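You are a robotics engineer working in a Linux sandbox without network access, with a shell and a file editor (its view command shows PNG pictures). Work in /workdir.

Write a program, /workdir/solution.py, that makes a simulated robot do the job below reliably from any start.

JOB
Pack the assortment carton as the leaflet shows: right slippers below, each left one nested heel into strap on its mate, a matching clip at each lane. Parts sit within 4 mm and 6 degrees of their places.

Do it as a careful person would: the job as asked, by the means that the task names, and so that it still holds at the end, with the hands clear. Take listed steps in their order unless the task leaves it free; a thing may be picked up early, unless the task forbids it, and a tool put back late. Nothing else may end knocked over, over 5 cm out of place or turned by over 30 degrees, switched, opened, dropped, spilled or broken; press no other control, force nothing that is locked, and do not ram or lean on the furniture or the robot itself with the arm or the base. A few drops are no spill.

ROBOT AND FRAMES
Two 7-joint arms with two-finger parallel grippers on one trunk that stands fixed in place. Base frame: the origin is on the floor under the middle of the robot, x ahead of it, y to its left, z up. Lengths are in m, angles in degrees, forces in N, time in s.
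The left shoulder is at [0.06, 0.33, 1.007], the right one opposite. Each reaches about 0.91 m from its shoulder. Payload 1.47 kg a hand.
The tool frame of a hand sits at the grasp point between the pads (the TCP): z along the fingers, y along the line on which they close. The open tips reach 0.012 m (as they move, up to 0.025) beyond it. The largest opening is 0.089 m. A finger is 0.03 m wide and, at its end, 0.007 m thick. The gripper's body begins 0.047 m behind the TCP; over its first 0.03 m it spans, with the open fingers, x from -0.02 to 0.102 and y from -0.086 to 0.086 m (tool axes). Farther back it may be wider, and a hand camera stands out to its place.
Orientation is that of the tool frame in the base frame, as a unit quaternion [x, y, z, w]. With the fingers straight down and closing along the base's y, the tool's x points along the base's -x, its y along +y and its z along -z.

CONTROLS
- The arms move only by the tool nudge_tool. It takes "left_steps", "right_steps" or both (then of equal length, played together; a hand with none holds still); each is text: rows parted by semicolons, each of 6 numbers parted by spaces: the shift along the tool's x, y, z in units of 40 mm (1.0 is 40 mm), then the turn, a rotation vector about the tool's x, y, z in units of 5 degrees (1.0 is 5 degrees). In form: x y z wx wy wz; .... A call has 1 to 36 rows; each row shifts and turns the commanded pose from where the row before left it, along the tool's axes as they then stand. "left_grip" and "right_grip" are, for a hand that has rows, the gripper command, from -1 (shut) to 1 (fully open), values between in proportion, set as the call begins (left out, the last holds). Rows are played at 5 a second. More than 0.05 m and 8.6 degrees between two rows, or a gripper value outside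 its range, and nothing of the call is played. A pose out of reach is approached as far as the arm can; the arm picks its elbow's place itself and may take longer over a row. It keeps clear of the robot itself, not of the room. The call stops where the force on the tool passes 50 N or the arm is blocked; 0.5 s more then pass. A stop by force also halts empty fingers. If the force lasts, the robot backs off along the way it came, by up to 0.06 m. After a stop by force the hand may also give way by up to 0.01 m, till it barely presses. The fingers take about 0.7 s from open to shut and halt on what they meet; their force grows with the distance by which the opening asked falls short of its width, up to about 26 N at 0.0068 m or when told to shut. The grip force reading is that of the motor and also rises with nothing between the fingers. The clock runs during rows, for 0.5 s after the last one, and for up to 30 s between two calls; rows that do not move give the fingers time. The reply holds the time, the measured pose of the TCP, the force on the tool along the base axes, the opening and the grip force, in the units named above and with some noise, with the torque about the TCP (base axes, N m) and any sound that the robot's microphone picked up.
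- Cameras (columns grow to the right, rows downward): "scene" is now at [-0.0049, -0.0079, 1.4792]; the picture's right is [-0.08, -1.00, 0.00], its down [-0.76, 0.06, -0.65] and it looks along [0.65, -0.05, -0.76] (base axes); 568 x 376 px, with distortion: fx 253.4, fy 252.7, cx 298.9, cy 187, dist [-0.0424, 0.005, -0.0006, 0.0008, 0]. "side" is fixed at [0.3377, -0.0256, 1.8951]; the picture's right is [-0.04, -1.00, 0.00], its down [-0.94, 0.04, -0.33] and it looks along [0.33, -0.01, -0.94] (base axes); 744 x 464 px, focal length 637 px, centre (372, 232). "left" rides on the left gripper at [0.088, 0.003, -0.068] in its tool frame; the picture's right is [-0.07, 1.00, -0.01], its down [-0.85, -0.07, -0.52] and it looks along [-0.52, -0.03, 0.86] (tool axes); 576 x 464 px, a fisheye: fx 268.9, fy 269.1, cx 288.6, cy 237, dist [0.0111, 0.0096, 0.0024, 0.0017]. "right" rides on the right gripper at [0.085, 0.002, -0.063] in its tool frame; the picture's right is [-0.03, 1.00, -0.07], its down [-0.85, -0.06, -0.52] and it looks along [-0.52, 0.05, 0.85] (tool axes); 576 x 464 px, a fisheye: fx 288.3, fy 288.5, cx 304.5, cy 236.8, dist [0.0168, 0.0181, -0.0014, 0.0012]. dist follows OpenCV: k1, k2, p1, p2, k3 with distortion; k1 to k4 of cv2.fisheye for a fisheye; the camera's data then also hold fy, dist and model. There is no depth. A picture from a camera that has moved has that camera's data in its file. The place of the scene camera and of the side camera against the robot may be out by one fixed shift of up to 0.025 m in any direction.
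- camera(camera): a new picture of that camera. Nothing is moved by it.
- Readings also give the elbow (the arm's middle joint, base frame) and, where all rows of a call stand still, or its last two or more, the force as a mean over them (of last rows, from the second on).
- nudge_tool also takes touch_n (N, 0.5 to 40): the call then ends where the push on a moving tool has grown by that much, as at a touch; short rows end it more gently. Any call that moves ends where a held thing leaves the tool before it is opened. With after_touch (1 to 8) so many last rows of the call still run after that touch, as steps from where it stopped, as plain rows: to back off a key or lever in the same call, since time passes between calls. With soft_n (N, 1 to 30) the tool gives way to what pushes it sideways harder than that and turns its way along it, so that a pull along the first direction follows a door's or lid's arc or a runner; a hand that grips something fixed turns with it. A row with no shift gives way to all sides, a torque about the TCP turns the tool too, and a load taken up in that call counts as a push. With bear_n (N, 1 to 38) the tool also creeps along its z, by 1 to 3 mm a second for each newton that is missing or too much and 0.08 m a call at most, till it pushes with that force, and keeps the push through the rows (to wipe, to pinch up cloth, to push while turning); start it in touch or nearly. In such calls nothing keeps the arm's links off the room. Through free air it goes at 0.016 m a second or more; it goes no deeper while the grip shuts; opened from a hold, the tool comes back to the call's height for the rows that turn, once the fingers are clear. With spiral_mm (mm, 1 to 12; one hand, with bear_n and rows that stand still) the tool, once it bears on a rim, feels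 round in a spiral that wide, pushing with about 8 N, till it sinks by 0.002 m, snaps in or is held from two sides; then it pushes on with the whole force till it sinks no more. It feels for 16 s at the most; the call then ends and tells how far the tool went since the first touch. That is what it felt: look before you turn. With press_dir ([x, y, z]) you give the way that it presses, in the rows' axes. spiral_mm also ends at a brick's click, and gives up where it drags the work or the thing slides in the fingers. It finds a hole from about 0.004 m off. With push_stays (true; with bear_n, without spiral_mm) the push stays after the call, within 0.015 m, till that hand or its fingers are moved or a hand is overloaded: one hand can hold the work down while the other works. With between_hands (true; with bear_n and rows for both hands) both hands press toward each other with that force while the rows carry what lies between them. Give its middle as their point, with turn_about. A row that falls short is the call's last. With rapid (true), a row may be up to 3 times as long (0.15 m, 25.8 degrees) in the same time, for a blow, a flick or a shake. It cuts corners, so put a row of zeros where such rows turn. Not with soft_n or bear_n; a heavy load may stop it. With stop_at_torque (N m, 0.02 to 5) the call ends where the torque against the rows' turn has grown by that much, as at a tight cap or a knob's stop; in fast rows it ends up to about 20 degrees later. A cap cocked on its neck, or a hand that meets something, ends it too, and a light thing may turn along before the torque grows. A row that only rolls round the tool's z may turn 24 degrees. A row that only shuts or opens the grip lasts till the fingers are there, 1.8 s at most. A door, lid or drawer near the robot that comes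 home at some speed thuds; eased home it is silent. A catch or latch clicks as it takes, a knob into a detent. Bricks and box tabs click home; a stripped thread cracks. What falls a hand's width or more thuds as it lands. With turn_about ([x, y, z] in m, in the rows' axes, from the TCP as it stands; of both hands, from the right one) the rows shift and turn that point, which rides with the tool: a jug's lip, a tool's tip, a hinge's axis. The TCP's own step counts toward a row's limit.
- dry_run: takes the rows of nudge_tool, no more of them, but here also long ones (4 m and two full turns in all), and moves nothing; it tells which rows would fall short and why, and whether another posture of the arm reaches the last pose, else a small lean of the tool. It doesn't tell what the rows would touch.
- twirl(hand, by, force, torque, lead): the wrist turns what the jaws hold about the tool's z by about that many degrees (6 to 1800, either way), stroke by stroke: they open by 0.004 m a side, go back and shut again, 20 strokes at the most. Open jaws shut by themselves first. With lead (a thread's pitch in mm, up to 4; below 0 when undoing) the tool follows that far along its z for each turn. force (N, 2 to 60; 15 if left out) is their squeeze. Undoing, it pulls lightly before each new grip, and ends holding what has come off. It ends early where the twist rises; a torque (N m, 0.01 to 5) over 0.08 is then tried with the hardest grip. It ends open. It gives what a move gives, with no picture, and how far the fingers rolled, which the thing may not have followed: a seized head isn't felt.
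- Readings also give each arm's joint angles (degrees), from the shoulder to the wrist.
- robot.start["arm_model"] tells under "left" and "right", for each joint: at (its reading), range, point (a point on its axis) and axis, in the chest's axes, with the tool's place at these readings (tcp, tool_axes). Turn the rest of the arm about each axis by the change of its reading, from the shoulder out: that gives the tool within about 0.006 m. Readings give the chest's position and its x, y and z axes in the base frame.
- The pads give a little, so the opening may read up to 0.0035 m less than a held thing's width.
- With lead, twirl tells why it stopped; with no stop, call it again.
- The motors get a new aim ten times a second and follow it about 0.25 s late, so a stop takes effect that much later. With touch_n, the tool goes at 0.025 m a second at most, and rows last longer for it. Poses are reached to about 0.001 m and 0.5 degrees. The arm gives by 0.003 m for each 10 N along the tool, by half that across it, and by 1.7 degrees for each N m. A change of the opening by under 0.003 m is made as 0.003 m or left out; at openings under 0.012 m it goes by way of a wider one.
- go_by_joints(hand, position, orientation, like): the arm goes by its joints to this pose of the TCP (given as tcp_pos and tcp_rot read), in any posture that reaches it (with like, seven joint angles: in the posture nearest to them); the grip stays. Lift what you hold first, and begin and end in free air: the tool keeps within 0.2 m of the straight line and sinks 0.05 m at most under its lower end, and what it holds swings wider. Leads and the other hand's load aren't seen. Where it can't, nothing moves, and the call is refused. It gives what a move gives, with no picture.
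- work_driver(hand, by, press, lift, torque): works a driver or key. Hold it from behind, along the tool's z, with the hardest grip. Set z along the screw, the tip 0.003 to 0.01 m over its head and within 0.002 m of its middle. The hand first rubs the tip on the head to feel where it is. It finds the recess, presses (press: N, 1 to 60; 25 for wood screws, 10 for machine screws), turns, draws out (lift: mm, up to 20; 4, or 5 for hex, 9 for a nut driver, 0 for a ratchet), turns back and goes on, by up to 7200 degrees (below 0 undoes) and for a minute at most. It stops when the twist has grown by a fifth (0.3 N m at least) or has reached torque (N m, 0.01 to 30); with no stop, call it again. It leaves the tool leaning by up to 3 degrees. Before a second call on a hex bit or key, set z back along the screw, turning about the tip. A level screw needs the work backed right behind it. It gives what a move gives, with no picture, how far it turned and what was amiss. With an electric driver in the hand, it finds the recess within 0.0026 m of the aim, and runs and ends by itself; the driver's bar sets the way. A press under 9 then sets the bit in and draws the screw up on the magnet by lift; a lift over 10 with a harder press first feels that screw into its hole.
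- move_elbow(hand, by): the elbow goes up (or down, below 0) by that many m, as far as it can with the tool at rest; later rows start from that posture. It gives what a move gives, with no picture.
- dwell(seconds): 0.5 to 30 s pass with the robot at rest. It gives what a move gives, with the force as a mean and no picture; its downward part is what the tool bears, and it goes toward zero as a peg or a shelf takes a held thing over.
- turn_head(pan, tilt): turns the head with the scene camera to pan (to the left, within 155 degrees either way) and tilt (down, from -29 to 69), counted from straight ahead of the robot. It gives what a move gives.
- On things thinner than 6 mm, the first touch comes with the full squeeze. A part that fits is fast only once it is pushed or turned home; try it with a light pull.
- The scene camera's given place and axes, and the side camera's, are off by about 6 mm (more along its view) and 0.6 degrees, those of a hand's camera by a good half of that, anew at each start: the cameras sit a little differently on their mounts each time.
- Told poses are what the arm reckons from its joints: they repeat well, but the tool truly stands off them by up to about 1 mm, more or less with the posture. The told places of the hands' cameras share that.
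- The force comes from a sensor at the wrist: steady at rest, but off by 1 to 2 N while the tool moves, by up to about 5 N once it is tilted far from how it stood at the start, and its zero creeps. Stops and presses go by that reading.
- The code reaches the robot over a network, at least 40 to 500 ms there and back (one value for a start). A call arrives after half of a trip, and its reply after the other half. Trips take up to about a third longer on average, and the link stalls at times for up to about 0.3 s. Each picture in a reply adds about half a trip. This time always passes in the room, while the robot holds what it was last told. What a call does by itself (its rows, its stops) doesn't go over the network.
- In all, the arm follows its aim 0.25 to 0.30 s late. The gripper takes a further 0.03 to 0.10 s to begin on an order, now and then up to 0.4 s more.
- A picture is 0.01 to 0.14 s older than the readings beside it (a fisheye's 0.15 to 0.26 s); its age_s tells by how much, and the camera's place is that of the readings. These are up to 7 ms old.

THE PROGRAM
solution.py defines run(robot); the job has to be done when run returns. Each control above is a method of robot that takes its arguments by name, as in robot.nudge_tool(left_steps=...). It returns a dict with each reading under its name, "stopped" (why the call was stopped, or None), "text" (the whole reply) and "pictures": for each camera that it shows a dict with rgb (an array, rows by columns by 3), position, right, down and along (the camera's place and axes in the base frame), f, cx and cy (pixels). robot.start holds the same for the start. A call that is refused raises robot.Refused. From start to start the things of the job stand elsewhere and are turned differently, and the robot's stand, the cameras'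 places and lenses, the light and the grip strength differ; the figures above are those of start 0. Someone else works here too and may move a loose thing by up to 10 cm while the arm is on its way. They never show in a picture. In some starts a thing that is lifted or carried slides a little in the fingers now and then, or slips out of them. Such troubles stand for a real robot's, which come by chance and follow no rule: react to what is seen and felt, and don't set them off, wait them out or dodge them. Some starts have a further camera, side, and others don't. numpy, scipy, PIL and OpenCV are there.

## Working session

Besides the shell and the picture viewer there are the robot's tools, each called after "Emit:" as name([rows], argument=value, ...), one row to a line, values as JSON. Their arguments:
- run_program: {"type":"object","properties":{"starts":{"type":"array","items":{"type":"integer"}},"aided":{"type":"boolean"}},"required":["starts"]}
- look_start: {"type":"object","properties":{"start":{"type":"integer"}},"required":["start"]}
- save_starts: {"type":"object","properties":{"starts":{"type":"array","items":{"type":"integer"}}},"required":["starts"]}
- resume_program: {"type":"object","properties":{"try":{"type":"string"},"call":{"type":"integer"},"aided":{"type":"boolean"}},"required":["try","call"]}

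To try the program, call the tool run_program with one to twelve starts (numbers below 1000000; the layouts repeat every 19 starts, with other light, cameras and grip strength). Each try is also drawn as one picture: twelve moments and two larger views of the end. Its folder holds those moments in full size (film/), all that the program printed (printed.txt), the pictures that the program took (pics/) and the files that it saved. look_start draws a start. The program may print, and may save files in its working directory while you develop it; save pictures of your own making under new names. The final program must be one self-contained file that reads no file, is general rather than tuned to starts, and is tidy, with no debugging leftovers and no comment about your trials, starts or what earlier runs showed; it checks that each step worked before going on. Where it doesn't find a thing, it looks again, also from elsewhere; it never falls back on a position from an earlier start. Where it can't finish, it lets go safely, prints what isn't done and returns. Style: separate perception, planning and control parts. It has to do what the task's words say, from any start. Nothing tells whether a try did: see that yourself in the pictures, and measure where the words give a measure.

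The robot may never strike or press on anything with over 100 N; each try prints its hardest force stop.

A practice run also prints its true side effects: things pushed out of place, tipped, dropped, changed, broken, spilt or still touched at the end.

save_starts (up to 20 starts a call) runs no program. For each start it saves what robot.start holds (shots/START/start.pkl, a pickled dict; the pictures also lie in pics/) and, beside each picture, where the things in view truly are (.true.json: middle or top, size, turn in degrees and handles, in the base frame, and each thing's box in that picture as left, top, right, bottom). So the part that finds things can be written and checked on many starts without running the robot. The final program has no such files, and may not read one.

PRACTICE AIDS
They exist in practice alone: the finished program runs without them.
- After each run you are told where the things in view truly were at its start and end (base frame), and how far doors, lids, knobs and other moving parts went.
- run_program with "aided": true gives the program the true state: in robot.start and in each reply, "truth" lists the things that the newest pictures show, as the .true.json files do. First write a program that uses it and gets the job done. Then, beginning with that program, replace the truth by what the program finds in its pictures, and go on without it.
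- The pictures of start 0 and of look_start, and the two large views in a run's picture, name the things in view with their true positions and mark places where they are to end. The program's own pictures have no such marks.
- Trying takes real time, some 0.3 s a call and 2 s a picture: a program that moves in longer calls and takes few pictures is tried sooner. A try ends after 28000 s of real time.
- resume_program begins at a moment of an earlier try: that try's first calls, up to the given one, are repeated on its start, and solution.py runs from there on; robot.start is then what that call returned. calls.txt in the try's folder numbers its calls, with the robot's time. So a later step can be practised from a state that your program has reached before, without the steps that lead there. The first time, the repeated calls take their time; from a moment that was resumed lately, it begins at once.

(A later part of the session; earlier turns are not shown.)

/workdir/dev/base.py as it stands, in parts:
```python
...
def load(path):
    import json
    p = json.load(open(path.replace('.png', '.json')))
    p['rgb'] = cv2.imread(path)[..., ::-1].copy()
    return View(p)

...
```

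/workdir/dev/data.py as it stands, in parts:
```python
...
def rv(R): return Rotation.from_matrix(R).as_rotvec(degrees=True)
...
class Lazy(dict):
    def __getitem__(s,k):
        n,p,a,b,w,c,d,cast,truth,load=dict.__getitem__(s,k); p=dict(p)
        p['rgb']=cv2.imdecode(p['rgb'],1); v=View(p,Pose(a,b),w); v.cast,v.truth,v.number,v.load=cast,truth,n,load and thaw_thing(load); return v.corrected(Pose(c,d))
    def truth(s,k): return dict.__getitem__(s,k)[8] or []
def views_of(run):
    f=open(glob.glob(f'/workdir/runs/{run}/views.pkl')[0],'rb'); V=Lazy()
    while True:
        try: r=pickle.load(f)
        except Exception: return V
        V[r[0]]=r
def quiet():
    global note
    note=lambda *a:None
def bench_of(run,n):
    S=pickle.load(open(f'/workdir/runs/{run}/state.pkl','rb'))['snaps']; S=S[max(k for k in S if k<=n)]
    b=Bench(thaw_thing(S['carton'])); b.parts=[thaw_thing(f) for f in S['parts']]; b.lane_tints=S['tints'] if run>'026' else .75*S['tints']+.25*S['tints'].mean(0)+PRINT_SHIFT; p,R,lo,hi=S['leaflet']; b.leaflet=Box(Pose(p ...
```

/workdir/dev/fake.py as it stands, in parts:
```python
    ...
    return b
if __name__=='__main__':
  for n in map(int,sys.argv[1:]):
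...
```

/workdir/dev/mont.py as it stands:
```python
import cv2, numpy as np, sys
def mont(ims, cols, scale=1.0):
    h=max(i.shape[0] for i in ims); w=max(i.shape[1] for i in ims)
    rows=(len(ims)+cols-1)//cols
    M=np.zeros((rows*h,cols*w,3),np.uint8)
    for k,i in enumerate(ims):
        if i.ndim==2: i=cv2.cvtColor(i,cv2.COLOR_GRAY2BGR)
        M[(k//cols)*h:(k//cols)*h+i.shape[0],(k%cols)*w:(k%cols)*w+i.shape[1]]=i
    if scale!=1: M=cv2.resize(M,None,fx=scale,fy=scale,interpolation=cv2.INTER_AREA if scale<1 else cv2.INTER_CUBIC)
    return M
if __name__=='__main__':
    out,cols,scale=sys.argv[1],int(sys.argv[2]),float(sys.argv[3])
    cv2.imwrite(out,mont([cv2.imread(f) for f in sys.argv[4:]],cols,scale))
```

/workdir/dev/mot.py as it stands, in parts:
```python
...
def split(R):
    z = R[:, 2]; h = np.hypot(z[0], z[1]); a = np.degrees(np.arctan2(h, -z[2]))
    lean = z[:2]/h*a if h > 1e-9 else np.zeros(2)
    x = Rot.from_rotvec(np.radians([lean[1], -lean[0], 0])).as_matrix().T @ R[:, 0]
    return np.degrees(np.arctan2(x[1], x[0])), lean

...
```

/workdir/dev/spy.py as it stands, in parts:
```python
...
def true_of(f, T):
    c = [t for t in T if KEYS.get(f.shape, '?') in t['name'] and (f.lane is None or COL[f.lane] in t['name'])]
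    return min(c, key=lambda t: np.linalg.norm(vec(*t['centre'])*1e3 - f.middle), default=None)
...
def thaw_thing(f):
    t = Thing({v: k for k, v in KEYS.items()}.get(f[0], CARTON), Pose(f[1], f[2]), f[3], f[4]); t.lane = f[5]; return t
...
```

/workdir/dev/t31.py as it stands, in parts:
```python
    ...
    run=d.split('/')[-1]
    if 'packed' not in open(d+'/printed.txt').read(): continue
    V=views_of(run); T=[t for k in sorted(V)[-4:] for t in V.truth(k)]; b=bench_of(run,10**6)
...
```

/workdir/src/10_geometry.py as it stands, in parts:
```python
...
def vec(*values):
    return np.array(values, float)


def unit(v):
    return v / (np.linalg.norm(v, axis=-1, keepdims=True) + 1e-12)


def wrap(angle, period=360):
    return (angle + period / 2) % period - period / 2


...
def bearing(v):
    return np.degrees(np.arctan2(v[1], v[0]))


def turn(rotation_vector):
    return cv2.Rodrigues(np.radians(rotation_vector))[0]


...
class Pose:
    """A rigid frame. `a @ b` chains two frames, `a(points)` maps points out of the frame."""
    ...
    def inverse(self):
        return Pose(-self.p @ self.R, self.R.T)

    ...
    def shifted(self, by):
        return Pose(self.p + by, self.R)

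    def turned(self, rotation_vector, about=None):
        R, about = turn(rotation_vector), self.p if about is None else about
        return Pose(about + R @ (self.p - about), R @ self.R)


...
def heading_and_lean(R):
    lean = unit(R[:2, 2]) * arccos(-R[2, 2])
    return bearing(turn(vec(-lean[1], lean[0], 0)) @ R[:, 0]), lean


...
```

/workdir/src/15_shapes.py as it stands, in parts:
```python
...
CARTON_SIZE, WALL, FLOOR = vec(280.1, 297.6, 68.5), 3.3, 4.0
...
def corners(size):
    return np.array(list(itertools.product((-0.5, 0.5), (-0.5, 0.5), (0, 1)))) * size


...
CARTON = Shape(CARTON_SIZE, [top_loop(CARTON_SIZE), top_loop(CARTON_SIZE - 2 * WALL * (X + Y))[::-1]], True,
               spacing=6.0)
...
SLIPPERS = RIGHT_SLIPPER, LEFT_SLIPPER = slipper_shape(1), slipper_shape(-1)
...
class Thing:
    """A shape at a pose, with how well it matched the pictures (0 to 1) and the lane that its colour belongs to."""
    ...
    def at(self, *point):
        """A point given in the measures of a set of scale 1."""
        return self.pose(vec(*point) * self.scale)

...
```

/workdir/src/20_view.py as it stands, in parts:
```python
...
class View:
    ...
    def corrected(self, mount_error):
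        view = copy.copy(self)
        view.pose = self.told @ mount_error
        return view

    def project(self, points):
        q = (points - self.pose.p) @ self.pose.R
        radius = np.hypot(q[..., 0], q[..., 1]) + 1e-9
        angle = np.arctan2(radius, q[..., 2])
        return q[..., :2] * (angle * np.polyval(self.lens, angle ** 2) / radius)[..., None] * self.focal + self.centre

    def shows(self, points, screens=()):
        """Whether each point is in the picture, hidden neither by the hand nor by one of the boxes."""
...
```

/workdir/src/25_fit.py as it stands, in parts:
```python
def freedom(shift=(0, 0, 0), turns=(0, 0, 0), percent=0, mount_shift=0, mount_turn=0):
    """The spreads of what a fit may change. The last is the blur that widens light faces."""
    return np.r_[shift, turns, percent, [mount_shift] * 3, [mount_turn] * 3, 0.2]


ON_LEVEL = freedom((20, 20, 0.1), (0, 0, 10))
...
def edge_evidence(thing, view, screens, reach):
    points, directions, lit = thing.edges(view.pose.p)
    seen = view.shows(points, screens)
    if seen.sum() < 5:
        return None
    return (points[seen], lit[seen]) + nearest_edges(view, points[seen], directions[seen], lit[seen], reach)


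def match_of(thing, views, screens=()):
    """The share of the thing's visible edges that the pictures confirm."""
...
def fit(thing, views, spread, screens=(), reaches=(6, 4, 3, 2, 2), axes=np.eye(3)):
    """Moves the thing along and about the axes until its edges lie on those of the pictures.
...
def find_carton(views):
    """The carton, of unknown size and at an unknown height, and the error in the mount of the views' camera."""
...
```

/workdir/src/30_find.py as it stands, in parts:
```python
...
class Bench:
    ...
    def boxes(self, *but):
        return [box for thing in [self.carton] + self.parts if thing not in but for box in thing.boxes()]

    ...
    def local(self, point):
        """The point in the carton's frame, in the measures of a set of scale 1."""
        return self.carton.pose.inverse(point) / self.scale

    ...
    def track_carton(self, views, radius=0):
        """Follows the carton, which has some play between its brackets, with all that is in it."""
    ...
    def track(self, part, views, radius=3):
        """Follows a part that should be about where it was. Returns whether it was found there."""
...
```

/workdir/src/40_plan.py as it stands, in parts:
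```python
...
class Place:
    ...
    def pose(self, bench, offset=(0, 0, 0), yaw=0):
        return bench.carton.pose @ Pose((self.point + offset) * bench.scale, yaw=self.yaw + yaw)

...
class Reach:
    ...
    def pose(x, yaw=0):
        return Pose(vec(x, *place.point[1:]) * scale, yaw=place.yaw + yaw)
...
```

View /workdir/v/a.png

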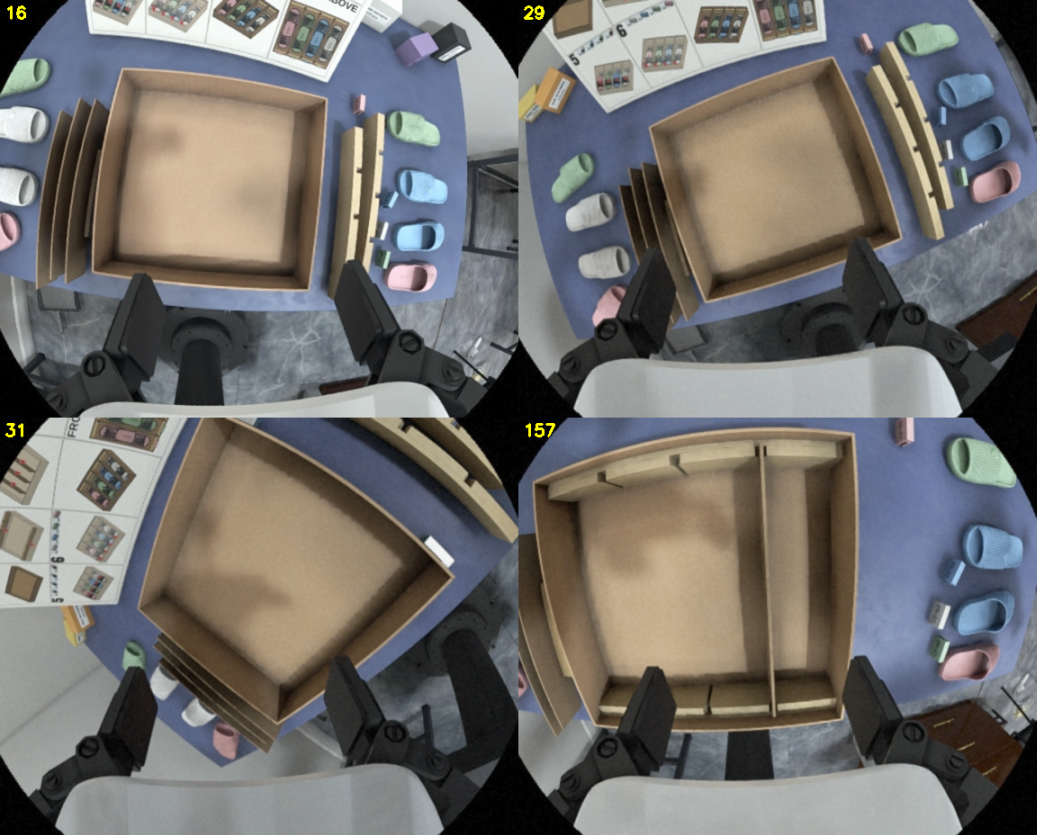

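```bash
cd /workdir && head -c 1500 runs/037_start145/calls.txt; ls runs/037_start145 runs/037_start145/pics | head -30; cat dev/spy.py; python - <<'E'
import pickle,glob
f=sorted(glob.glob('/workdir/shots/*/start.pkl'))[0]
s=pickle.load(open(f,'rb')); print(s['arm_model']['left']); print([k for k in s])
E
```

```text
1 1.1 s dwell
2 1.3 s camera
3 2.5 s dwell
4 2.6 s camera
5 6.3 s go_by_joints
6 7.5 s dwell
7 10.9 s go_by_joints
8 12.1 s dwell
9 17.1 s nudge_tool
10 17.3 s camera
11 20.4 s nudge_tool
12 20.5 s camera
13 24.1 s nudge_tool
14 24.2 s camera
15 26.1 s nudge_tool
16 26.3 s camera
17 29.4 s nudge_tool
18 29.6 s camera
19 32.7 s nudge_tool
20 32.8 s camera
21 42.2 s nudge_tool
22 45.9 s nudge_tool
23 46.0 s camera
24 49.2 s nudge_tool
25 49.3 s camera
26 52.9 s nudge_tool
27 53.0 s camera
28 55.0 s nudge_tool
29 55.1 s camera
30 58.1 s nudge_tool
31 58.2 s camera
32 61.4 s nudge_tool
33 61.5 s camera
34 72.0 s nudge_tool
35 73.1 s dwell
36 77.2 s nudge_tool
37 82.7 s nudge_tool
38 85.2 s nudge_tool
39 86.5 s nudge_tool
40 87.7 s dwell
41 89.0 s nudge_tool
42 93.2 s nudge_tool
43 94.3 s dwell
44 98.0 s nudge_tool
45 103.4 s nudge_tool
46 105.5 s nudge_tool
47 106.8 s nudge_tool
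48 108.0 s dwell
49 109.4 s nudge_tool
50 113.1 s nudge_tool
51 117.2 s nudge_tool
52 117.3 s camera
53 119.3 s nudge_tool
54 119.4 s camera
55 122.0 s nudge_tool
56 122.2 s camera
57 124.5 s nudge_tool
58 124.7 s camera
59 126.8 s nudge_tool
60 126.9 s camera
61 129.3 s nudge_tool
62 129.4 s camera
63 140.8 s nudge_tool
64 143.7 s nudge_tool
65 143.8 s camera
66 146.1 s nudge_tool
67 146.3 s camera
68 148.4 s nudge_tool
69 148.6 s camera
70 150.7 s nudge_tool
71 150.8 s camera
72 164.9 s nudge_tool
73 168.4 s nudge_tool
74 168.6 s camera
75 170.4 s nudge_tool
76 174.4 s nudge_tool
77 176.3 s nudge_tool
7runs/037_start145:
calls.txt
film
film.png
log.txt
pics
printed.txt
solution.py
state.pkl
views.pkl

runs/037_start145/pics:
000_left.json
000_left.png
000_right.json
000_right.png
000_scene.json
000_scene.png
000_side.json
000_side.png
002_right.json
002_right.png
004_left.json
004_left.png
013_right.json
013_right.png
015_right.json
015_right.png
018_right.json
018_right.png

import pickle, time
np.set_printoptions(suppress=True, linewidth=200, precision=1)
LOG = open('log.txt', 'w'); STATE = dict(n=0, t=0, t0=time.time())
def note(*a):
    s = ' '.join(str(x) for x in a); print('%d|%.0f' % (STATE['n'], STATE['t']), '\n   '.join(' '.join(l.split()) for l in s.split('\n')).replace('[ ', '['), file=LOG, flush=True)
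def rv(R): return Rotation.from_matrix(R).as_rotvec(degrees=True)
KEYS = {END_PIECE: 'piece', DIVIDER: 'divider', RIGHT_SLIPPER: 'right-foot', LEFT_SLIPPER: 'left-foot', CLIP: 'clip'}
COL = ['pink', 'green', 'blue', 'white']
def name(t): return KEYS.get(t.shape, '?').replace('-foot', '') + ('' if t.lane is None else '-' + COL[t.lane])
def true_of(f, T):
    c = [t for t in T if KEYS.get(f.shape, '?') in t['name'] and (f.lane is None or COL[f.lane] in t['name'])]
    return min(c, key=lambda t: np.linalg.norm(vec(*t['centre'])*1e3 - f.middle), default=None)
def versus(f, *views):
    t = true_of(f, [t for v in views for t in getattr(v, 'truth', None) or []])
    if t is None: return '-'
    return 'T%s y%.1f t%d' % ((vec(*t['centre'])*1e3 - f.middle) @ f.pose.R, wrap(t['yaw'] - f.pose.yaw, f.shape.period), t['tilt'])
def heard(arm, r):
    arm.text = r['text']
    extra = {k: v for k, v in r.items() if not k.startswith(('left', 'right', 'chest', 'head', 'truth', 'pictures', 'text', 'time', 'stop'))}
    if r['stopped'] and 'as much' not in r['stopped']: note('STOP', r['stopped'][:70], 'w%.1f' % arm.opening, arm.force, np.round(r[arm.side + '_joint angles']))
    if extra: note('EXTRA', str(extra)[:150])
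    odd = [l for l in r['text'].split('\n') if l.strip() and not l.startswith(('left_', 'right_', 'chest', 'head', 'time_s')) and l != r['stopped'] and 'joints allow' not in l and 'as much as' not in l and 'left the tool' not in l]
    if odd: note('TEXT', ' / '.join(odd)[:300], arm.joints.round())
class Spy:
    def __init__(s, robot): s.r = robot; s.Refused = robot.Refused; s.start = robot.start
    def __getattr__(s, k):
        def call(**kw):
            STATE['n'] += 1; r = getattr(s.r, k)(**kw); STATE['t'] = r.get('time_s', STATE['t'])
            if k == 'camera': s.last = r
            return r
        return call
VIEWS = None
def keep(arm, view):
    global VIEWS
    r = arm.robot.last; view.truth, view.number = r.get('truth'), STATE['n']; VIEWS = VIEWS or open('views.pkl', 'wb')
    p = dict(r['pictures'][arm.side]); p['rgb'] = cv2.imencode('.jpg', np.asarray(p['rgb'], np.uint8), [cv2.IMWRITE_JPEG_QUALITY, 93, cv2.IMWRITE_JPEG_SAMPLING_FACTOR, cv2.IMWRITE_JPEG_SAMPLING_FACTOR_444])[1]
    pickle.dump((STATE['n'], p, view.hand.p, view.hand.R, view.opening, arm.mount_error.p, arm.mount_error.R, view.cast, view.truth, arm.load and freeze(arm.load)), VIEWS); VIEWS.flush()
def thaw_thing(f):
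    t = Thing({v: k for k, v in KEYS.items()}.get(f[0], CARTON), Pose(f[1], f[2]), f[3], f[4]); t.lane = f[5]; return t
def thaw_more(b, S):
    if 'spots' in S: b.missing = [thaw_thing(f) for f in S['missing']]; b.spots = S['spots']; b.fixtures = [Box(Pose(p, R), lo, hi) for p, R, lo, hi in S['fixtures']]
def freeze(t): return (KEYS.get(t.shape), t.pose.p, t.pose.R, t.scale, t.match, t.lane)
def snapshot(P):
    b = P.bench
    STATE.setdefault('snaps', {})[STATE['n']] = dict(carton=freeze(b.carton), parts=[freeze(t) for t in b.parts], tints=b.lane_tints, leaflet=(b.leaflet.pose.p, b.leaflet.pose.R, b.leaflet.low, b.leaflet.high),
        missing=[freeze(t) for t in b.missing], spots=list(b.spots), fixtures=[(x.pose.p, x.pose.R, x.low, x.high) for x in b.fixtures],
        arms={a.side: (a.mount.p, a.mount.R, a.mount_error.p, a.mount_error.R, a.cast) for a in P.arms}, offsets={a.side: a.offset for a in P.arms})
    pickle.dump(STATE, open('state.pkl', 'wb'))
def verdict(P):
    if not P.bench or not P.bench.leaflet: return
    b = P.bench; snapshot(P)
    if not any(a.load for a in P.arms):
        for a in P.arms: P.park(a)
    T = P.arms[0].robot.camera(camera='scene').get('truth'); worst = 0; out = []
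    for place in P.places:
        f = Thing(place.shape, place.pose(b), b.scale); f.lane = place.lane; part = P.part_for(place); t = true_of(f, T or [])
        if t:
            e = (vec(*t['centre'])*1e3 - f.at(0, -1.0*(place.shape in SLIPPERS), f.shape.size[2]/2)) @ b.carton.pose.R; a = np.hypot(wrap(t['yaw'] - f.pose.yaw, f.shape.period), t['tilt']); d = np.linalg.norm(e)
        elif part: (d, a), e = place.error(b, part), 'own'
        else: d, a, e = 99, 99, 'lost'
        worst = max(worst, d/4, a/6); out.append('\n%s %s d%.1f a%.1f%s' % (name(f), e, d, a, ' BAD' if d > 4 or a > 6 else ''))
    note('VERDICT', 'OK' if worst < 1 else 'FAIL', '%.2f' % worst, 'real %.0fs' % (time.time() - STATE['t0']), *out)
{'at': [71.56, -28.64, -39.8, 115.77, -17.91, 87.16, -143.71], 'range': [[-175.0, 175.0], [-116.0, 118.0], [-175.0, 175.0], [-3.0, 181.0], [-175.0, 175.0], [-95.0, 178.0], [-175.0, 175.0]], 'point': [[0.06, 0.33, 0.0], [0.06, 0.33, 0.0], [0.0156, 0.4632, 0.2572], [0.0587, 0.4403, 0.2765], [0.3514, 0.2547, 0.3331], [0.3514, 0.2547, 0.3331], [0.4126, 0.2097, 0.236]], 'axis': [[0.0, 0.0, -1.0], [0.9487, 0.3162, 0.0], [0.1516, -0.4547, -0.8777], [0.5513, 0.7759, -0.3068], [-0.8048, 0.5915, 0.0499], [0.5922, 0.8058, 0.0003], [0.0, -0.0004, 1.0]], 'slides': [False, False, False, False, False, False, False], 'tcp': [0.4126, 0.2098, 0.0862], 'tool_axes': [[-1.0, 0.0004, 0.0], [0.0004, 1.0, 0.0004], [0.0, 0.0004, -1.0]]}
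['stopped', 'text', 'time_s', 'left_tcp_pos', 'left_tcp_rot', 'left_contact_force', 'left_ft_torque', 'left_grip_width', 'left_grasp_force', 'left_joint angles', 'left_elbow', 'right_tcp_pos', 'right_tcp_rot', 'right_contact_force', 'right_ft_torque', 'right_grip_width', 'right_grasp_force', 'right_joint angles', 'right_elbow', 'chest position', 'chest axes', 'head pan, tilt', 'pictures', 'arm_model']
```

```bash
cd /workdir/dev && cat > t32.py <<'E'
"""per-view disagreement in the calibration views"""
from data import *
quiet()
for d in sorted(sum((glob.glob('/workdir/runs/'+a) for a in sys.argv[1:]),[])):
    run=d.split('/')[-1]; V=views_of(run); ks=sorted(V)[:12]; out=[]
    for side,kk in (('R',ks[:6]),('L',ks[6:])):
        views=[V[k] for k in kk]; c,me=find_carton(views); views=[v.corrected(me) for v in views]
        fs=[fit(c,[v],ON_LEVEL,reaches=(3,2,2))[0] for v in views]
        print(run,side,c.pose.p,'%.2f s%.4f m%.2f'%(c.pose.yaw,c.scale,c.match),'mount',me.p,rv(me.R))
        print('    ',' '.join('%s%.2f/%.2f'%((f.pose.p-c.pose.p)[:2].round(1),f.pose.yaw-c.pose.yaw,f.match) for f in fs))
E
python t32.py '037*'
```

```text
037_start145 R [701.4  40.4 742.6] 3.13 s0.9939 m0.93 mount [-1.1 -1.   5.7] [ 0.  -0.1  0.4]
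     [0.  0.2]-0.14/0.89 [-0.1  0.2]0.03/0.93 [-0.1 -0.1]0.05/0.88 [ 0.2 -0.2]-0.02/0.94 [-0.1  0.1]0.02/0.95 [0.1 0. ]-0.02/0.91
037_start145 L [699.   39.6 747.8] 2.59 s0.9831 m0.74 mount [ 0.1  4.9 -2.9] [0.7 0.1 0.5]
     [-0.   2.3]0.22/0.78 [-1.4 -0.2]-0.02/0.66 [-0.2 -0.2]-0.24/0.82 [-0.1  0.1]-0.06/0.92 [ 0.4 -0.1]0.17/0.85 [-0.3  0.1]0.21/0.84
037_start158 R [ 675.  -129.2  732.8] -9.80 s1.0082 m0.90 mount [ 1.2 -2.3 -2.9] [ 0.1 -0.4  0.3]
     [-0.1  0. ]0.02/0.84 [ 0.  -0.1]0.05/0.91 [-0.1  0.1]0.00/0.89 [ 0.2 -0.1]-0.02/0.89 [-0.1  0. ]-0.01/0.89 [0.  0.1]-0.04/0.90
037_start158 L [ 675.4 -129.9  733.6] -9.52 s1.0097 m0.89 mount [ 3.2 -5.1  4.6] [-0.2 -0.2 -0. ]
     [-0.1  0. ]-0.05/0.87 [-0. -0.]-0.05/0.87 [-0.1 -0.1]-0.00/0.90 [0.3 0.1]0.02/0.88 [-0.2 -0. ]0.05/0.87 [0.1 0.1]0.05/0.86
```

```bash
cd /workdir/dev && cat > t33.py <<'E'
from data import *
quiet()
for run in sys.argv[1:]:
    V=views_of(run); ks=sorted(V)
    c,me=find_carton([V[k] for k in ks[:6]])
    for k in ks[:24]:
        v=V[k].corrected(Pose())
        if v.shows(c.pose(corners(CARTON_SIZE))).sum()<4: continue
        v0=V[k] if k>35 else v
        f,w=fit(c,[v0],freedom(mount_shift=10,mount_turn=2),reaches=(10,8,6,5,4,3,2,2,2))
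        m=v.told.inverse@w[0].pose
        print(k,'%.2f'%f.match,'mount',m.p,rv(m.R),'| hand',v.hand.p.round(),np.round(heading_and_lean(v.hand.R)[0]),heading_and_lean(v.hand.R)[1].round(), dict.__getitem__(V,k)[1].get('age_s'))
E
python t33.py 037_start145 034_start145
```

```text
10 0.89 mount [-0.6 -1.7  5.5] [-0.1 -0.1  0.3] | hand [625.   4. 980.] 95.0 [15.  0.] 0.233
12 0.94 mount [-0.3 -0.7  5.6] [ 0.  -0.2  0.4] | hand [626. -55. 949.] 55.0 [25. 20.] 0.227
14 0.89 mount [-2.1 -1.3  5.5] [-0.   0.   0.4] | hand [576.  -0. 937.] 15.0 [50.  0.] 0.207
16 0.94 mount [-1.3 -1.   5.5] [-0.  -0.1  0.4] | hand [ 623.    8. 1009.] 15.0 [31.  0.] 0.22
18 0.95 mount [-1.5 -1.1  5.8] [ 0.  -0.1  0.4] | hand [658.  22. 954.] -25.0 [ 25. -15.] 0.214
20 0.91 mount [-1.7 -0.9  5.7] [ 0.  -0.   0.4] | hand [686. -53. 995.] -65.0 [15.  0.] 0.204
23 0.89 mount [ 4.1 -0.2 -2.2] [ 0.1 -0.1 -0.2] | hand [652.  80. 999.] 65.0 [15.  0.] 0.198
25 0.90 mount [-1.1 -0.5 -4.2] [ 0.5  0.1 -0.3] | hand [648. 117. 952.] 25.0 [ 25. -20.] 0.198
27 0.87 mount [-0.2  2.1 -1.1] [ 0.2  0.  -0.2] | hand [581.  46. 957.] -15.0 [50. -0.] 0.185
29 0.92 mount [-0.2  1.3 -2. ] [ 0.4  0.1 -0.1] | hand [ 630.   42. 1027.] -15.0 [31.  0.] 0.185
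31 0.88 mount [ 0.4  1.7 -1.2] [0.6 0.1 0.1] | hand [654. -14. 965.] -55.0 [25. 15.] 0.186
33 0.86 mount [-1.1  4.1 -1.1] [0.8 0.1 0.1] | hand [ 662.    3. 1003.] -95.0 [15.  0.] 0.213
52 0.82 mount [-1.  -0.7  5. ] [0.1 0.2 0.4] | hand [795. -52. 967.] -0.0 [55. -0.] 0.203
56 0.89 mount [1.1 0.4 5.2] [-0.  -0.3  0.4] | hand [ 722. -194.  946.] -0.0 [31.  0.] 0.227
62 0.92 mount [-1.6  1.7  6.2] [ 0.2 -0.   0.5] | hand [ 585. -195.  955.] -0.0 [22. -0.] 0.214
65 0.86 mount [-1.5  1.1 -2.3] [ 0.7 -0.1 -0.4] | hand [720. 316. 949.] 0.0 [31.  0.] 0.208
67 0.76 mount [-2.7  1.6 -2.5] [ 0.7 -0.1 -0.4] | hand [720. 477. 948.] -0.0 [31. -0.] 0.188
69 0.78 mount [-3.1  0.6 -3.3] [ 0.6  0.  -0.3] | hand [583. 476. 958.] -0.0 [22.  0.] 0.202
71 0.87 mount [-1.8  0.5 -3.4] [ 0.5  0.1 -0.2] | hand [583. 316. 958.] 0.0 [22.  0.] 0.182
80 0.92 mount [-2.  -1.2  5.6] [-0.1 -0.   0.4] | hand [662.  38. 876.] -62.0 [0. 0.] 0.211
10 0.89 mount [-0.7 -1.7  6.1] [-0.1 -0.1  0.2] | hand [625.   4. 980.] 95.0 [15.  0.] 0.233
12 0.94 mount [-0.3 -0.8  6.2] [ 0.  -0.2  0.4] | hand [626. -55. 949.] 55.0 [25. 20.] 0.227
14 0.89 mount [-1.9 -1.4  6.1] [-0.   0.   0.4] | hand [576.   0. 937.] 15.0 [50.  0.] 0.217
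16 0.94 mount [-1.2 -1.2  6. ] [-0.  -0.1  0.3] | hand [ 623.    8. 1009.] 15.0 [31. -0.] 0.22
18 0.95 mount [-1.5 -1.1  6.4] [ 0.  -0.1  0.4] | hand [659.  22. 954.] -25.0 [ 25. -15.] 0.214
20 0.91 mount [-1.5 -0.9  6.3] [ 0.  -0.   0.4] | hand [685. -53. 995.] -65.0 [15. -0.] 0.204
24 0.89 mount [ 3.7 -0.3 -1.4] [ 0.1 -0.1 -0.3] | hand [653.  79. 999.] 65.0 [15.  0.] 0.182
26 0.89 mount [-0.8 -0.6 -3.4] [ 0.5  0.1 -0.4] | hand [647. 118. 952.] 25.0 [ 25. -20.] 0.185
28 0.87 mount [0.2 2.3 0.1] [ 0.2  0.  -0.2] | hand [581.  45. 958.] -15.0 [50. -0.] 0.212
30 0.92 mount [ 0.1  1.4 -1.3] [ 0.4  0.1 -0.1] | hand [ 631.   44. 1027.] -15.0 [31. -0.] 0.202
32 0.88 mount [ 0.2  1.3 -0.7] [0.5 0.2 0.2] | hand [653. -14. 965.] -55.0 [25. 15.] 0.186
34 0.86 mount [-1.2  3.9 -0.3] [0.9 0.1 0.1] | hand [ 663.    3. 1003.] -95.0 [15. -0.] 0.186
37 0.83 mount [-0.6 -0.8  6.3] [-0.   0.   0.4] | hand [794. -53. 968.] -0.0 [55. -0.] 0.234
41 0.90 mount [0.6 0.1 5.9] [-0.  -0.3  0.3] | hand [ 722. -195.  947.] 0.0 [31. -0.] 0.218
47 0.92 mount [-1.8  1.4  6.7] [ 0.3 -0.1  0.4] | hand [ 584. -195.  955.] 0.0 [22. -0.] 0.225
50 0.85 mount [-0.8  1.8 -2.3] [ 0.7 -0.1 -0.4] | hand [719. 315. 949.] -0.0 [31. -0.] 0.192
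52 0.76 mount [-1.5  1.1 -1.6] [ 0.7 -0.2 -0.4] | hand [720. 476. 950.] -0.0 [32. -0.] 0.192
54 0.77 mount [-1.9  0.3 -2.6] [ 0.6 -0.  -0.4] | hand [582. 476. 958.] 0.0 [22.  0.] 0.183
56 0.88 mount [-0.7  0.3 -2.7] [ 0.6  0.1 -0.3] | hand [583. 316. 958.] 0.0 [22.  0.] 0.196
65 0.93 mount [-2.3 -1.2  6. ] [-0.   0.   0.4] | hand [661.  39. 875.] -62.0 [ 0. -0.] 0.228
```

```bash
cd /workdir/dev && cat > t34.py <<'E'
"""which model of the arm's error explains the calibration views?"""
from data import *
from scipy.optimize import least_squares
quiet()
M=pickle.load(open(sorted(glob.glob('/workdir/shots/*/start.pkl'))[0],'rb'))['arm_model']
def fk(side,q):
    m=M[side]; T=Pose((0,0,1007)); ax=[]
    for a,p,u,x in zip(m['at'],m['point'],m['axis'],q):
        p=vec(*p)*1e3; u=unit(vec(*u)); ax.append((T(p),T.R@u)); T=T@Pose().turned(u*(x-a),p)
    return T@Pose(vec(*m['tcp'])*1e3,np.array(m['tool_axes']).T),ax
def ik(side,hand):
    s=1 if side=='left' else -1; q0=vec(0,50,0,60,0,70,0); q0[6]=-wrap(heading_and_lean(hand.R)[0]-bearing(hand.p-(60,330*s,0)))*1
    best=None
    for k in (1,-1):
        q1=q0*(1,1,1,1,1,1,k)
        r=least_squares(lambda q:np.r_[fk(side,q)[0].p-hand.p,3*rv(fk(side,q)[0].R@hand.R.T),.3*q[2]],q1,xtol=1e-3,ftol=1e-3)
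        if best is None or r.cost<best.cost: best=r
    return best.x
def solve(c,views,model,n,prior):
    x=np.zeros(n+11); pr=np.r_[20,20,20,10,5,4,4,4,.6,.6,.6,prior]
    me=views[0].told.inverse@views[0].pose; x[5:8]=me.p; x[8:11]=rv(me.R)
    def state(x):
        t=Thing(CARTON,c.pose.turned(Z*x[3]).shifted(x[:3]),c.scale*(1+x[4]/100)); vs=[]
        for v in views:
            w=copy.copy(v); w.pose=model(v,x[11:])@v.told@Pose(x[5:8],turn(x[8:11])); vs.append(w)
        return t,vs
    for reach in (5,4,3,3,2,2):
        t,vs=state(x); E=[edge_evidence(t,v,(),reach) for v in vs]; loc=[t.pose.inverse(e[0])/t.scale for e in E]
        def f(x):
            t,vs=state(x); return np.concatenate([(v.project(t.pose(l*t.scale))*e[2]).sum(1) for v,l,e in zip(vs,loc,E)])
        f0=f(x); J=np.array([(f(x+.01*d)-f0)*100 for d in np.eye(len(x))]).T; J=np.c_[J,np.concatenate([e[1] for e in E])]; p=np.r_[pr,.2]
        er=np.concatenate([e[3] for e in E]); w=np.concatenate([e[4] for e in E]); st=np.zeros(len(p))
        for width in reach*vec(.8,.5,.3,.2,.2):
            W=J.T*w/(1+((er-J@st)/width)**2)**2; st=np.linalg.solve(W@J+np.diag(p**-2.),W@er-np.r_[x,0]/p**2)
        x+=st[:-1]
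    t,vs=state(x); t.match=match_of(t,vs); return t,vs,x
def joints(v,d):
    T=Pose()
    for (p,u),a in zip(v.ax,d): T=T@Pose().turned(u*a,p)
    return T
MODELS=dict(none=(lambda v,d:Pose(),0,[]),world=(lambda v,d:Pose().turned(vec(*d,0),vec(650,0,900)),2,[.5]*2),tcp=(lambda v,d:Pose().turned(d,v.hand.p),3,[.5]*3),joints=(joints,7,[.15]*7))
if __name__=='__main__':
  for d in sorted(sum((glob.glob('/workdir/runs/'+a) for a in sys.argv[1:]),[])):
    run=d.split('/')[-1]; V=views_of(run); ks=sorted(V)[:12]; R=collections.defaultdict(list)
    for side,kk in (('right',ks[:6]),('left',ks[6:])):
        views=[V[k] for k in kk]; c,me=find_carton(views); views=[v.corrected(me) for v in views]
        for v in views: v.q=ik(side,v.hand); v.ax=fk(side,v.q)[1]
        for k,m in MODELS.items(): R[k].append(solve(c,views,*m))
    print(run)
    for k,((a,_,x),(b,_,y)) in R.items(): print('   %-6s m %.2f %.2f'%(k,a.match,b.match),'L-R',(b.pose.p-a.pose.p).round(1),'%.2f %.2f%%'%(b.pose.yaw-a.pose.yaw,100*(b.scale/a.scale-1)),x[11:],y[11:])
E
timeout 550 python t34.py '037*' 036_start160 036_start165
```

```text
036_start160
   none   m 0.91 0.81 L-R [ 0.8  0.2 -0.7] -0.13 0.73% [] []
   world  m 0.91 0.81 L-R [ 0.6  0.  -0.6] -0.21 0.68% [ 0.1 -0.1] [-0. -0.]
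   tcp    m 0.91 0.81 L-R [ 0.6  0.4 -0.8] 0.48 0.67% [ 0.  -0.1 -0.1] [ 0.  -0.   0.1]
   joints m 0.91 0.81 L-R [ 1.7 -0.7 -1.1] -0.22 0.60% [-0.  -0.1  0.1  0.  -0.   0.  -0. ] [ 0.   0.  -0.  -0.1  0.   0.  -0. ]
036_start165
   none   m 0.74 0.81 L-R [0.7 0.3 0.7] 0.10 0.18% [] []
   world  m 0.74 0.81 L-R [ 0.6 -0.4  1.3] -0.18 0.21% [0.  0.1] [-0.3  0.1]
   tcp    m 0.74 0.82 L-R [ 0.4 -0.3  0.4] 0.25 0.27% [ 0.   0.1 -0. ] [-0.2  0.1  0.1]
   joints m 0.74 0.83 L-R [ 0.8 -0.6 -0.7] 0.22 0.55% [ 0.  -0.  -0.   0.1  0.   0.   0. ] [-0.   0.   0.1  0.   0.1 -0.1  0. ]
037_start145
   none   m 0.93 0.74 L-R [-2.4 -0.8  5.2] -0.54 -1.08% [] []
   world  m 0.93 0.78 L-R [-3.  -1.6  4.6] -0.90 -1.27% [-0.1  0.1] [-0.5  0.3]
   tcp    m 0.93 0.84 L-R [-2.8 -2.3  4.5] -0.43 -0.63% [0.  0.1 0.1] [-0.6  0.2  0.4]
   joints m 0.93 0.88 L-R [-2.8 -3.3  3.3] -0.04 -0.57% [-0.   0.1  0.  -0.   0.  -0.   0. ] [-0.   0.2  0.  -0.1  0.4 -0.1 -0. ]
037_start158
   none   m 0.90 0.89 L-R [ 0.4 -0.7  0.8] 0.28 0.14% [] []
   world  m 0.90 0.89 L-R [ 0.4 -0.5  0.5] 0.37 0.19% [-0.  0.] [0.1 0. ]
   tcp    m 0.90 0.89 L-R [-0.2 -0.3  0.6] 0.39 0.18% [0.  0.1 0.1] [0.1 0.1 0.1]
   joints m 0.91 0.89 L-R [-0.1  0.3 -0. ] 0.42 0.12% [ 0. -0. -0.  0. -0.  0.  0.] [ 0.   0.  -0.   0.1  0.   0.   0. ]
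```

```bash
cd /workdir/dev && cat > t35.py <<'E'
"""gold calibration (with truth) against the present one and a joint-offset one"""
from t34 import *
def solve2(c,views,extra,prior,x0):
    """x: carton 5, per arm mount 6 + joints 7"""
    x=x0.copy(); free=np.flatnonzero(prior)
    def state(x):
        t=Thing(CARTON,c.pose.turned(Z*x[3]).shifted(x[:3]),c.scale*(1+x[4]/100)); vs=[]
        for v in views:
            y=x[5+13*v.arm:][:13]; w=copy.copy(v); w.pose=joints(v,y[6:])@v.told@Pose(y[:3],turn(y[3:6])); vs.append(w)
        return [t]+extra,vs
    for reach in (7,5,4,3,3,2,2):
        ts,vs=state(x); E=[(i,j,e) for i,t in enumerate(ts) for j,v in enumerate(vs) if (e:=edge_evidence(t,v,ts[0].boxes() if i else (),reach))]
        loc=[ts[i].pose.inverse(e[0])/ts[i].scale for i,j,e in E]
        def f(x):
            ts,vs=state(x); return np.concatenate([(vs[j].project(ts[i].pose(l*ts[i].scale))*e[2]).sum(1) for l,(i,j,e) in zip(loc,E)])
        f0=f(x); J=np.array([(f(x+.01*d)-f0)*100 for d in np.eye(len(x))[free]]).T; J=np.c_[J,np.concatenate([e[1] for _,_,e in E])]; p=np.r_[prior[free],.2]
        er=np.concatenate([e[3] for _,_,e in E]); w=np.concatenate([e[4] for _,_,e in E]); st=np.zeros(len(p))
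        for width in reach*vec(.8,.5,.3,.2,.2):
            W=J.T*w/(1+((er-J@st)/width)**2)**2; st=np.linalg.solve(W@J+np.diag(p**-2.),W@er-np.r_[x[free],0]/p**2)
        x[free]+=st[:-1]
    ts,vs=state(x); return ts[0],[match_of(ts[0],[v for v in vs[:12] if v.arm==a]) for a in (0,1)],x
def lateral(mount,a,b):
    """error in the tool frame of a point 100 ahead of the TCP, found on its level with mount error a instead of b"""
    P=vec(0,0,100); q=(mount@b).inverse(P); C=mount@a; r=C(q)-C.p; return (C.p+r*(100-C.p[2])/r[2])[:2]
out={}
for d in sorted(sum((glob.glob('/workdir/runs/'+a) for a in sys.argv[1:]),[])):
    run=d.split('/')[-1]; V=views_of(run); S=pickle.load(open(d+'/state.pkl','rb'))['snaps']; n0=min(S); S=S[n0]; ks=[k for k in sorted(V) if k<=n0]
    views=[V[k] for k in ks]; fr=views[0].focal[0]; sides=('right','left'); T={}
    for i,v in enumerate(views):
        v.arm=int(v.focal[0]!=fr); side=sides[v.arm]
        if i>=12: v.told=v.told.shifted(-S['offsets'][side]); v.hand=v.hand.shifted(-S['offsets'][side])
        v.q=ik(side,v.hand); v.ax=fk(side,v.q)[1]
        for t in v.truth or []:
            if 'slipper' in t['name']: T[t['name']]=t
    c=thaw_thing(S['carton']); now=[Pose(*S['arms'][s][2:4]) for s in sides]; mounts=[Pose(*S['arms'][s][:2]) for s in sides]
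    x0=np.zeros(31)
    for a in (0,1): x0[5+13*a:][:6]=np.r_[now[a].p,rv(now[a].R)]
    extra=[Thing(RIGHT_SLIPPER if 'right-foot' in k else LEFT_SLIPPER,Pose(vec(*t['centre'])*1e3,yaw=t['yaw'])@Pose(vec(0,1,-23)*c.scale),c.scale) for k,t in T.items()]
    pr=lambda j:np.r_[20,20,20,10,5,([4]*3+[.6]*3+[j]*7)*2]
    me=lambda x,a:Pose(x[5+13*a:][:3],turn(x[5+13*a:][3:6]))
    g,gm,gx=solve2(c,views,extra,pr(.15),x0); line=''
    res=[lateral(mounts[a],now[a],me(gx,a)) for a in (0,1)]; line+=' now %s %s'%(res[0].round(1),res[1].round(1)); out.setdefault('now',[]).extend(res)
    for j in (.03,.08):
        t,m,x=solve2(c,views[:12],[],pr(j),x0); res=[lateral(mounts[a],me(x,a),me(gx,a)) for a in (0,1)]; out.setdefault(j,[]).extend(res)
        line+=' | j%.2f %s %s'%(j,res[0].round(1),res[1].round(1))
    print(run[4:],'gold m%.2f %.2f |j| %.2f %.2f'%(*gm,np.linalg.norm(gx[11:18]),np.linalg.norm(gx[24:])),line,flush=True)
for k,r in out.items(): print(k,np.mean(r,0),np.std(r,0))
E
(timeout 570 python t35.py '037*' '034_start14[0678]' > /tmp/a.txt 2>&1 &) ; timeout 570 python t35.py '034_start15*' > /tmp/b.txt 2>&1; sleep 5; cat /tmp/a.txt /tmp/b.txt
```

```text
start140 gold m0.87 0.83 |j| 0.08 0.15  now [0.1 0. ] [ 0.1 -0.2] | j0.03 [-0.  0.] [ 0.2 -0.2] | j0.08 [-0.1  0. ] [ 0.1 -0.2]
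start146 gold m0.85 0.68 |j| 0.10 0.10  now [-0.3  0.1] [-0.7 -0.7] | j0.03 [-0.4  0.2] [-0.4 -0.4] | j0.08 [-0.5  0.1] [-0.4 -0.4]
start147 gold m0.86 0.86 |j| 0.17 0.22  now [0.6 0. ] [ 0.2 -0.2] | j0.03 [0.1 0.1] [ 0.3 -0.3] | j0.08 [0.  0.1] [ 0.2 -0.3]
start148 gold m0.90 0.83 |j| 0.06 0.26  now [-0. -0.] [ 0.7 -0.4] | j0.03 [ 0.1 -0. ] [ 0.5 -0.3] | j0.08 [-0.  0.] [ 0.5 -0.3]
start145 gold m0.92 0.83 |j| 0.12 0.70  now [ 0.1 -0.1] [-0.4 -1. ] | j0.03 [-0.6 -0. ] [ 0.2 -0.5] | j0.08 [-0.1 -0.2] [-0.4 -0.3]
start158 gold m0.89 0.88 |j| 0.11 0.15  now [ 0.  -0.5] [-0.  -0.5] | j0.03 [ 0.1 -0.3] [ 0.1 -0.4] | j0.08 [ 0.1 -0.2] [-0.  -0.3]
now [ 0.  -0.3] [0.4 0.3]
0.03 [ 0.  -0.2] [0.3 0.2]
0.08 [-0.1 -0.2] [0.3 0.2]
start150 gold m0.73 0.86 |j| 0.08 0.18  now [-0.2  0.3] [ 0.3 -0.1] | j0.03 [-0.2  0.2] [-0.  -0.2] | j0.08 [-0.1  0.2] [ 0.  -0.2]
start151 gold m0.92 0.85 |j| 0.08 0.10  now [-0.5  0.1] [ 0.3 -0.4] | j0.03 [-0.4  0. ] [-0.  -0.5] | j0.08 [-0.3 -0. ] [-0.2 -0.5]
start152 gold m0.85 0.83 |j| 0.04 0.14  now [-0.2  0.1] [-0.3 -0.2] | j0.03 [-0.1  0. ] [-0.  -0.3] | j0.08 [-0.1  0. ] [-0.  -0.3]
start153 gold m0.85 0.81 |j| 0.10 0.14  now [0.1 0.1] [-0.3 -0.2] | j0.03 [-0.1  0.2] [-0.3 -0.2] | j0.08 [-0.3  0.2] [-0.3 -0.2]
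start154 gold m0.74 0.85 |j| 0.24 0.11  now [ 0.5 -0.4] [-0.1 -0.2] | j0.03 [ 0.5 -0.3] [-0.3 -0.2] | j0.08 [ 0.3 -0.2] [-0.3 -0.3]
start157 gold m0.89 0.88 |j| 0.08 0.16  now [ 0.3 -0. ] [ 0.1 -0.1] | j0.03 [ 0. -0.] [-0.1 -0.1] | j0.08 [-0.1  0. ] [-0.4 -0.2]
now [ 0.  -0.1] [0.3 0.2]
0.03 [-0.1 -0.1] [0.2 0.2]
0.08 [-0.1 -0.1] [0.2 0.2]
```

```bash
cd /workdir/dev && cat > t36.py <<'E'
"""does registering each view to the carton make the measure of the parts better?"""
from data import *
quiet()
R=collections.defaultdict(list)
for d in sorted(sum((glob.glob('/workdir/runs/'+a) for a in sys.argv[1:]),[])):
    run=d.split('/')[-1]
    if 'packed' not in open(d+'/printed.txt').read() and run!='037_start145': continue
    V=views_of(run); T={}; ks=sorted(V)[-4:]
    if run=='037_start145': ks=[k for k in sorted(V) if k<=1407][-4:]
    for k in ks:
        for t in V.truth(k): T[t['name'],tuple(np.round(t['centre'][:2],1)) if 'small' not in t['name'] and 'clip' not in t['name'] else 0,round(t['centre'][1]*14) if 'divider' in t['name'] else 0]=t
    T=list(T.values()); E=[t for t in T if 'piece' in t['name']]; D=[t for t in T if 'divider' in t['name']]
    if len(E)!=2 or len(D)!=3: print(run,'skip'); continue
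    c=np.mean([t['centre'] for t in E+D],0)*1e3; E.sort(key=lambda t:t['centre'][0])
    yaw=np.mean([bearing(np.subtract(E[1]['centre'],E[0]['centre']))]*3+[wrap(t['yaw'],90) for t in E+D]); F=Pose((c[0],c[1],0),yaw=yaw)
    line=run[4:]
    for mode in ('now','reg'):
        errs=[]; ms=[]; pm=[]
        for sign,kk in ((-1,ks[:2]),(1,ks[2:])):
            b=bench_of(run,ks[0]); views=[V[k] for k in kk]; b.track_carton(views,3)
            if mode=='reg': views=[fit(b.carton,[v],freedom(mount_shift=2,mount_turn=.4),b.boxes(b.carton),(4,3,2,2))[1][0] for v in views]
            ms.append(match_of(b.carton,views,b.boxes(b.carton)))
            for p in b.parts:
                if p.shape in SLIPPERS and sign*b.local(p.pose.p)[1]>0:
                    b.track(p,views); t=true_of(p,T); pm.append(p.match)
                    errs.append(np.r_[(b.carton.pose.inverse(p.at(0,-1,0))-F.inverse(vec(*t['centre'])*1e3))[:2],wrap(p.pose.yaw-b.carton.pose.yaw-t['yaw']+yaw)])
        errs=np.array(errs); R[mode].append(errs); line+=' | %s m %.2f %.2f p%.2f mean %s sd %s'%(mode,*ms,np.mean(pm),errs.mean(0),errs.std(0))
    print(line,flush=True)
np.set_printoptions(precision=2)
for k,r in R.items(): r=np.array(r); print(k,'rms',np.sqrt((r**2).mean((0,1))),'within',r.std(1).mean(0),'by part y',r[:,:,1].mean(0),'x',r[:,:,0].mean(0))
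E
timeout 570 python t36.py '037*' '034*'
```

```text
start140 | now m 0.76 0.81 p0.74 mean [0.1 0.8 0.3] sd [0.4 0.5 0.6] | reg m 0.77 0.88 p0.74 mean [-0.   0.8  0.3] sd [0.4 0.5 0.6]
start146 | now m 0.85 0.76 p0.70 mean [ 0.1 -0.5 -0.1] sd [0.4 0.3 0.4] | reg m 0.89 0.80 p0.70 mean [-0.  -0.4 -0.1] sd [0.4 0.2 0.4]
start147 | now m 0.83 0.90 p0.71 mean [-0.4  0.2  0.1] sd [0.3 0.4 0.3] | reg m 0.87 0.91 p0.72 mean [-0.3  0.3  0.1] sd [0.3 0.3 0.4]
start148 | now m 0.85 0.83 p0.69 mean [ 0.7  0.  -0. ] sd [0.6 0.3 0.4] | reg m 0.87 0.89 p0.71 mean [0.8 0.  0. ] sd [0.4 0.3 0.3]
start149 | now m 0.78 0.77 p0.70 mean [ 0.6 -0.6  0.1] sd [0.3 0.2 0.4] | reg m 0.78 0.81 p0.69 mean [ 0.5 -0.6  0.2] sd [0.2 0.3 0.4]
start150 | now m 0.74 0.83 p0.71 mean [ 0.4 -0.4 -0.2] sd [0.4 0.7 0.4] | reg m 0.77 0.86 p0.72 mean [ 0.5 -0.4 -0.2] sd [0.4 0.6 0.3]
start151 | now m 0.86 0.88 p0.71 mean [ 0.4 -0.6  0.1] sd [0.6 0.4 0.4] | reg m 0.89 0.89 p0.71 mean [ 0.3 -0.6  0.2] sd [0.7 0.4 0.3]
start152 | now m 0.81 0.82 p0.73 mean [ 0.2 -0.3  0.3] sd [0.4 0.3 0.3] | reg m 0.82 0.85 p0.73 mean [ 0.2 -0.3  0.3] sd [0.4 0.4 0.4]
start153 | now m 0.81 0.85 p0.72 mean [-0.1 -0.2  0.1] sd [0.3 0.3 0.3] | reg m 0.82 0.86 p0.72 mean [-0.1 -0.2  0.1] sd [0.3 0.4 0.3]
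start154 | now m 0.79 0.90 p0.70 mean [ 0.1 -0.1 -0.1] sd [0.5 0.4 0.5] | reg m 0.81 0.91 p0.70 mean [ 0.3 -0.1 -0.1] sd [0.4 0.4 0.5]
start157 | now m 0.89 0.88 p0.71 mean [ 0.6 -0.2  0. ] sd [0.2 0.7 0.6] | reg m 0.90 0.91 p0.71 mean [ 0.6 -0.2  0. ] sd [0.2 0.7 0.6]
start145 | now m 0.88 0.47 p0.66 mean [-0.8  1.5  0.2] sd [1.4 1.2 0.5] | reg m 0.90 0.75 p0.66 mean [0.4 1.3 0.3] sd [0.6 1.1 0.5]
start158 | now m 0.75 0.73 p0.69 mean [-0.3 -0.3 -0.8] sd [0.4 0.5 0.7] | reg m 0.87 0.95 p0.68 mean [ 0.1 -0.4 -0.6] sd [0.4 0.4 0.3]
now rms [0.71 0.78 0.54] within [0.47 0.48 0.46] by part y [ 0.19 -0.15 -0.13 -0.08  0.05 -0.2  -0.16  0.09] x [ 0.23  0.29  0.23  0.31  0.06 -0.12 -0.06  0.06]
reg rms [0.56 0.74 0.48] within [0.38 0.45 0.41] by part y [ 0.09 -0.11 -0.11 -0.01  0.09 -0.2  -0.15 -0.01] x [0.27 0.25 0.35 0.39 0.18 0.09 0.12 0.31]
```

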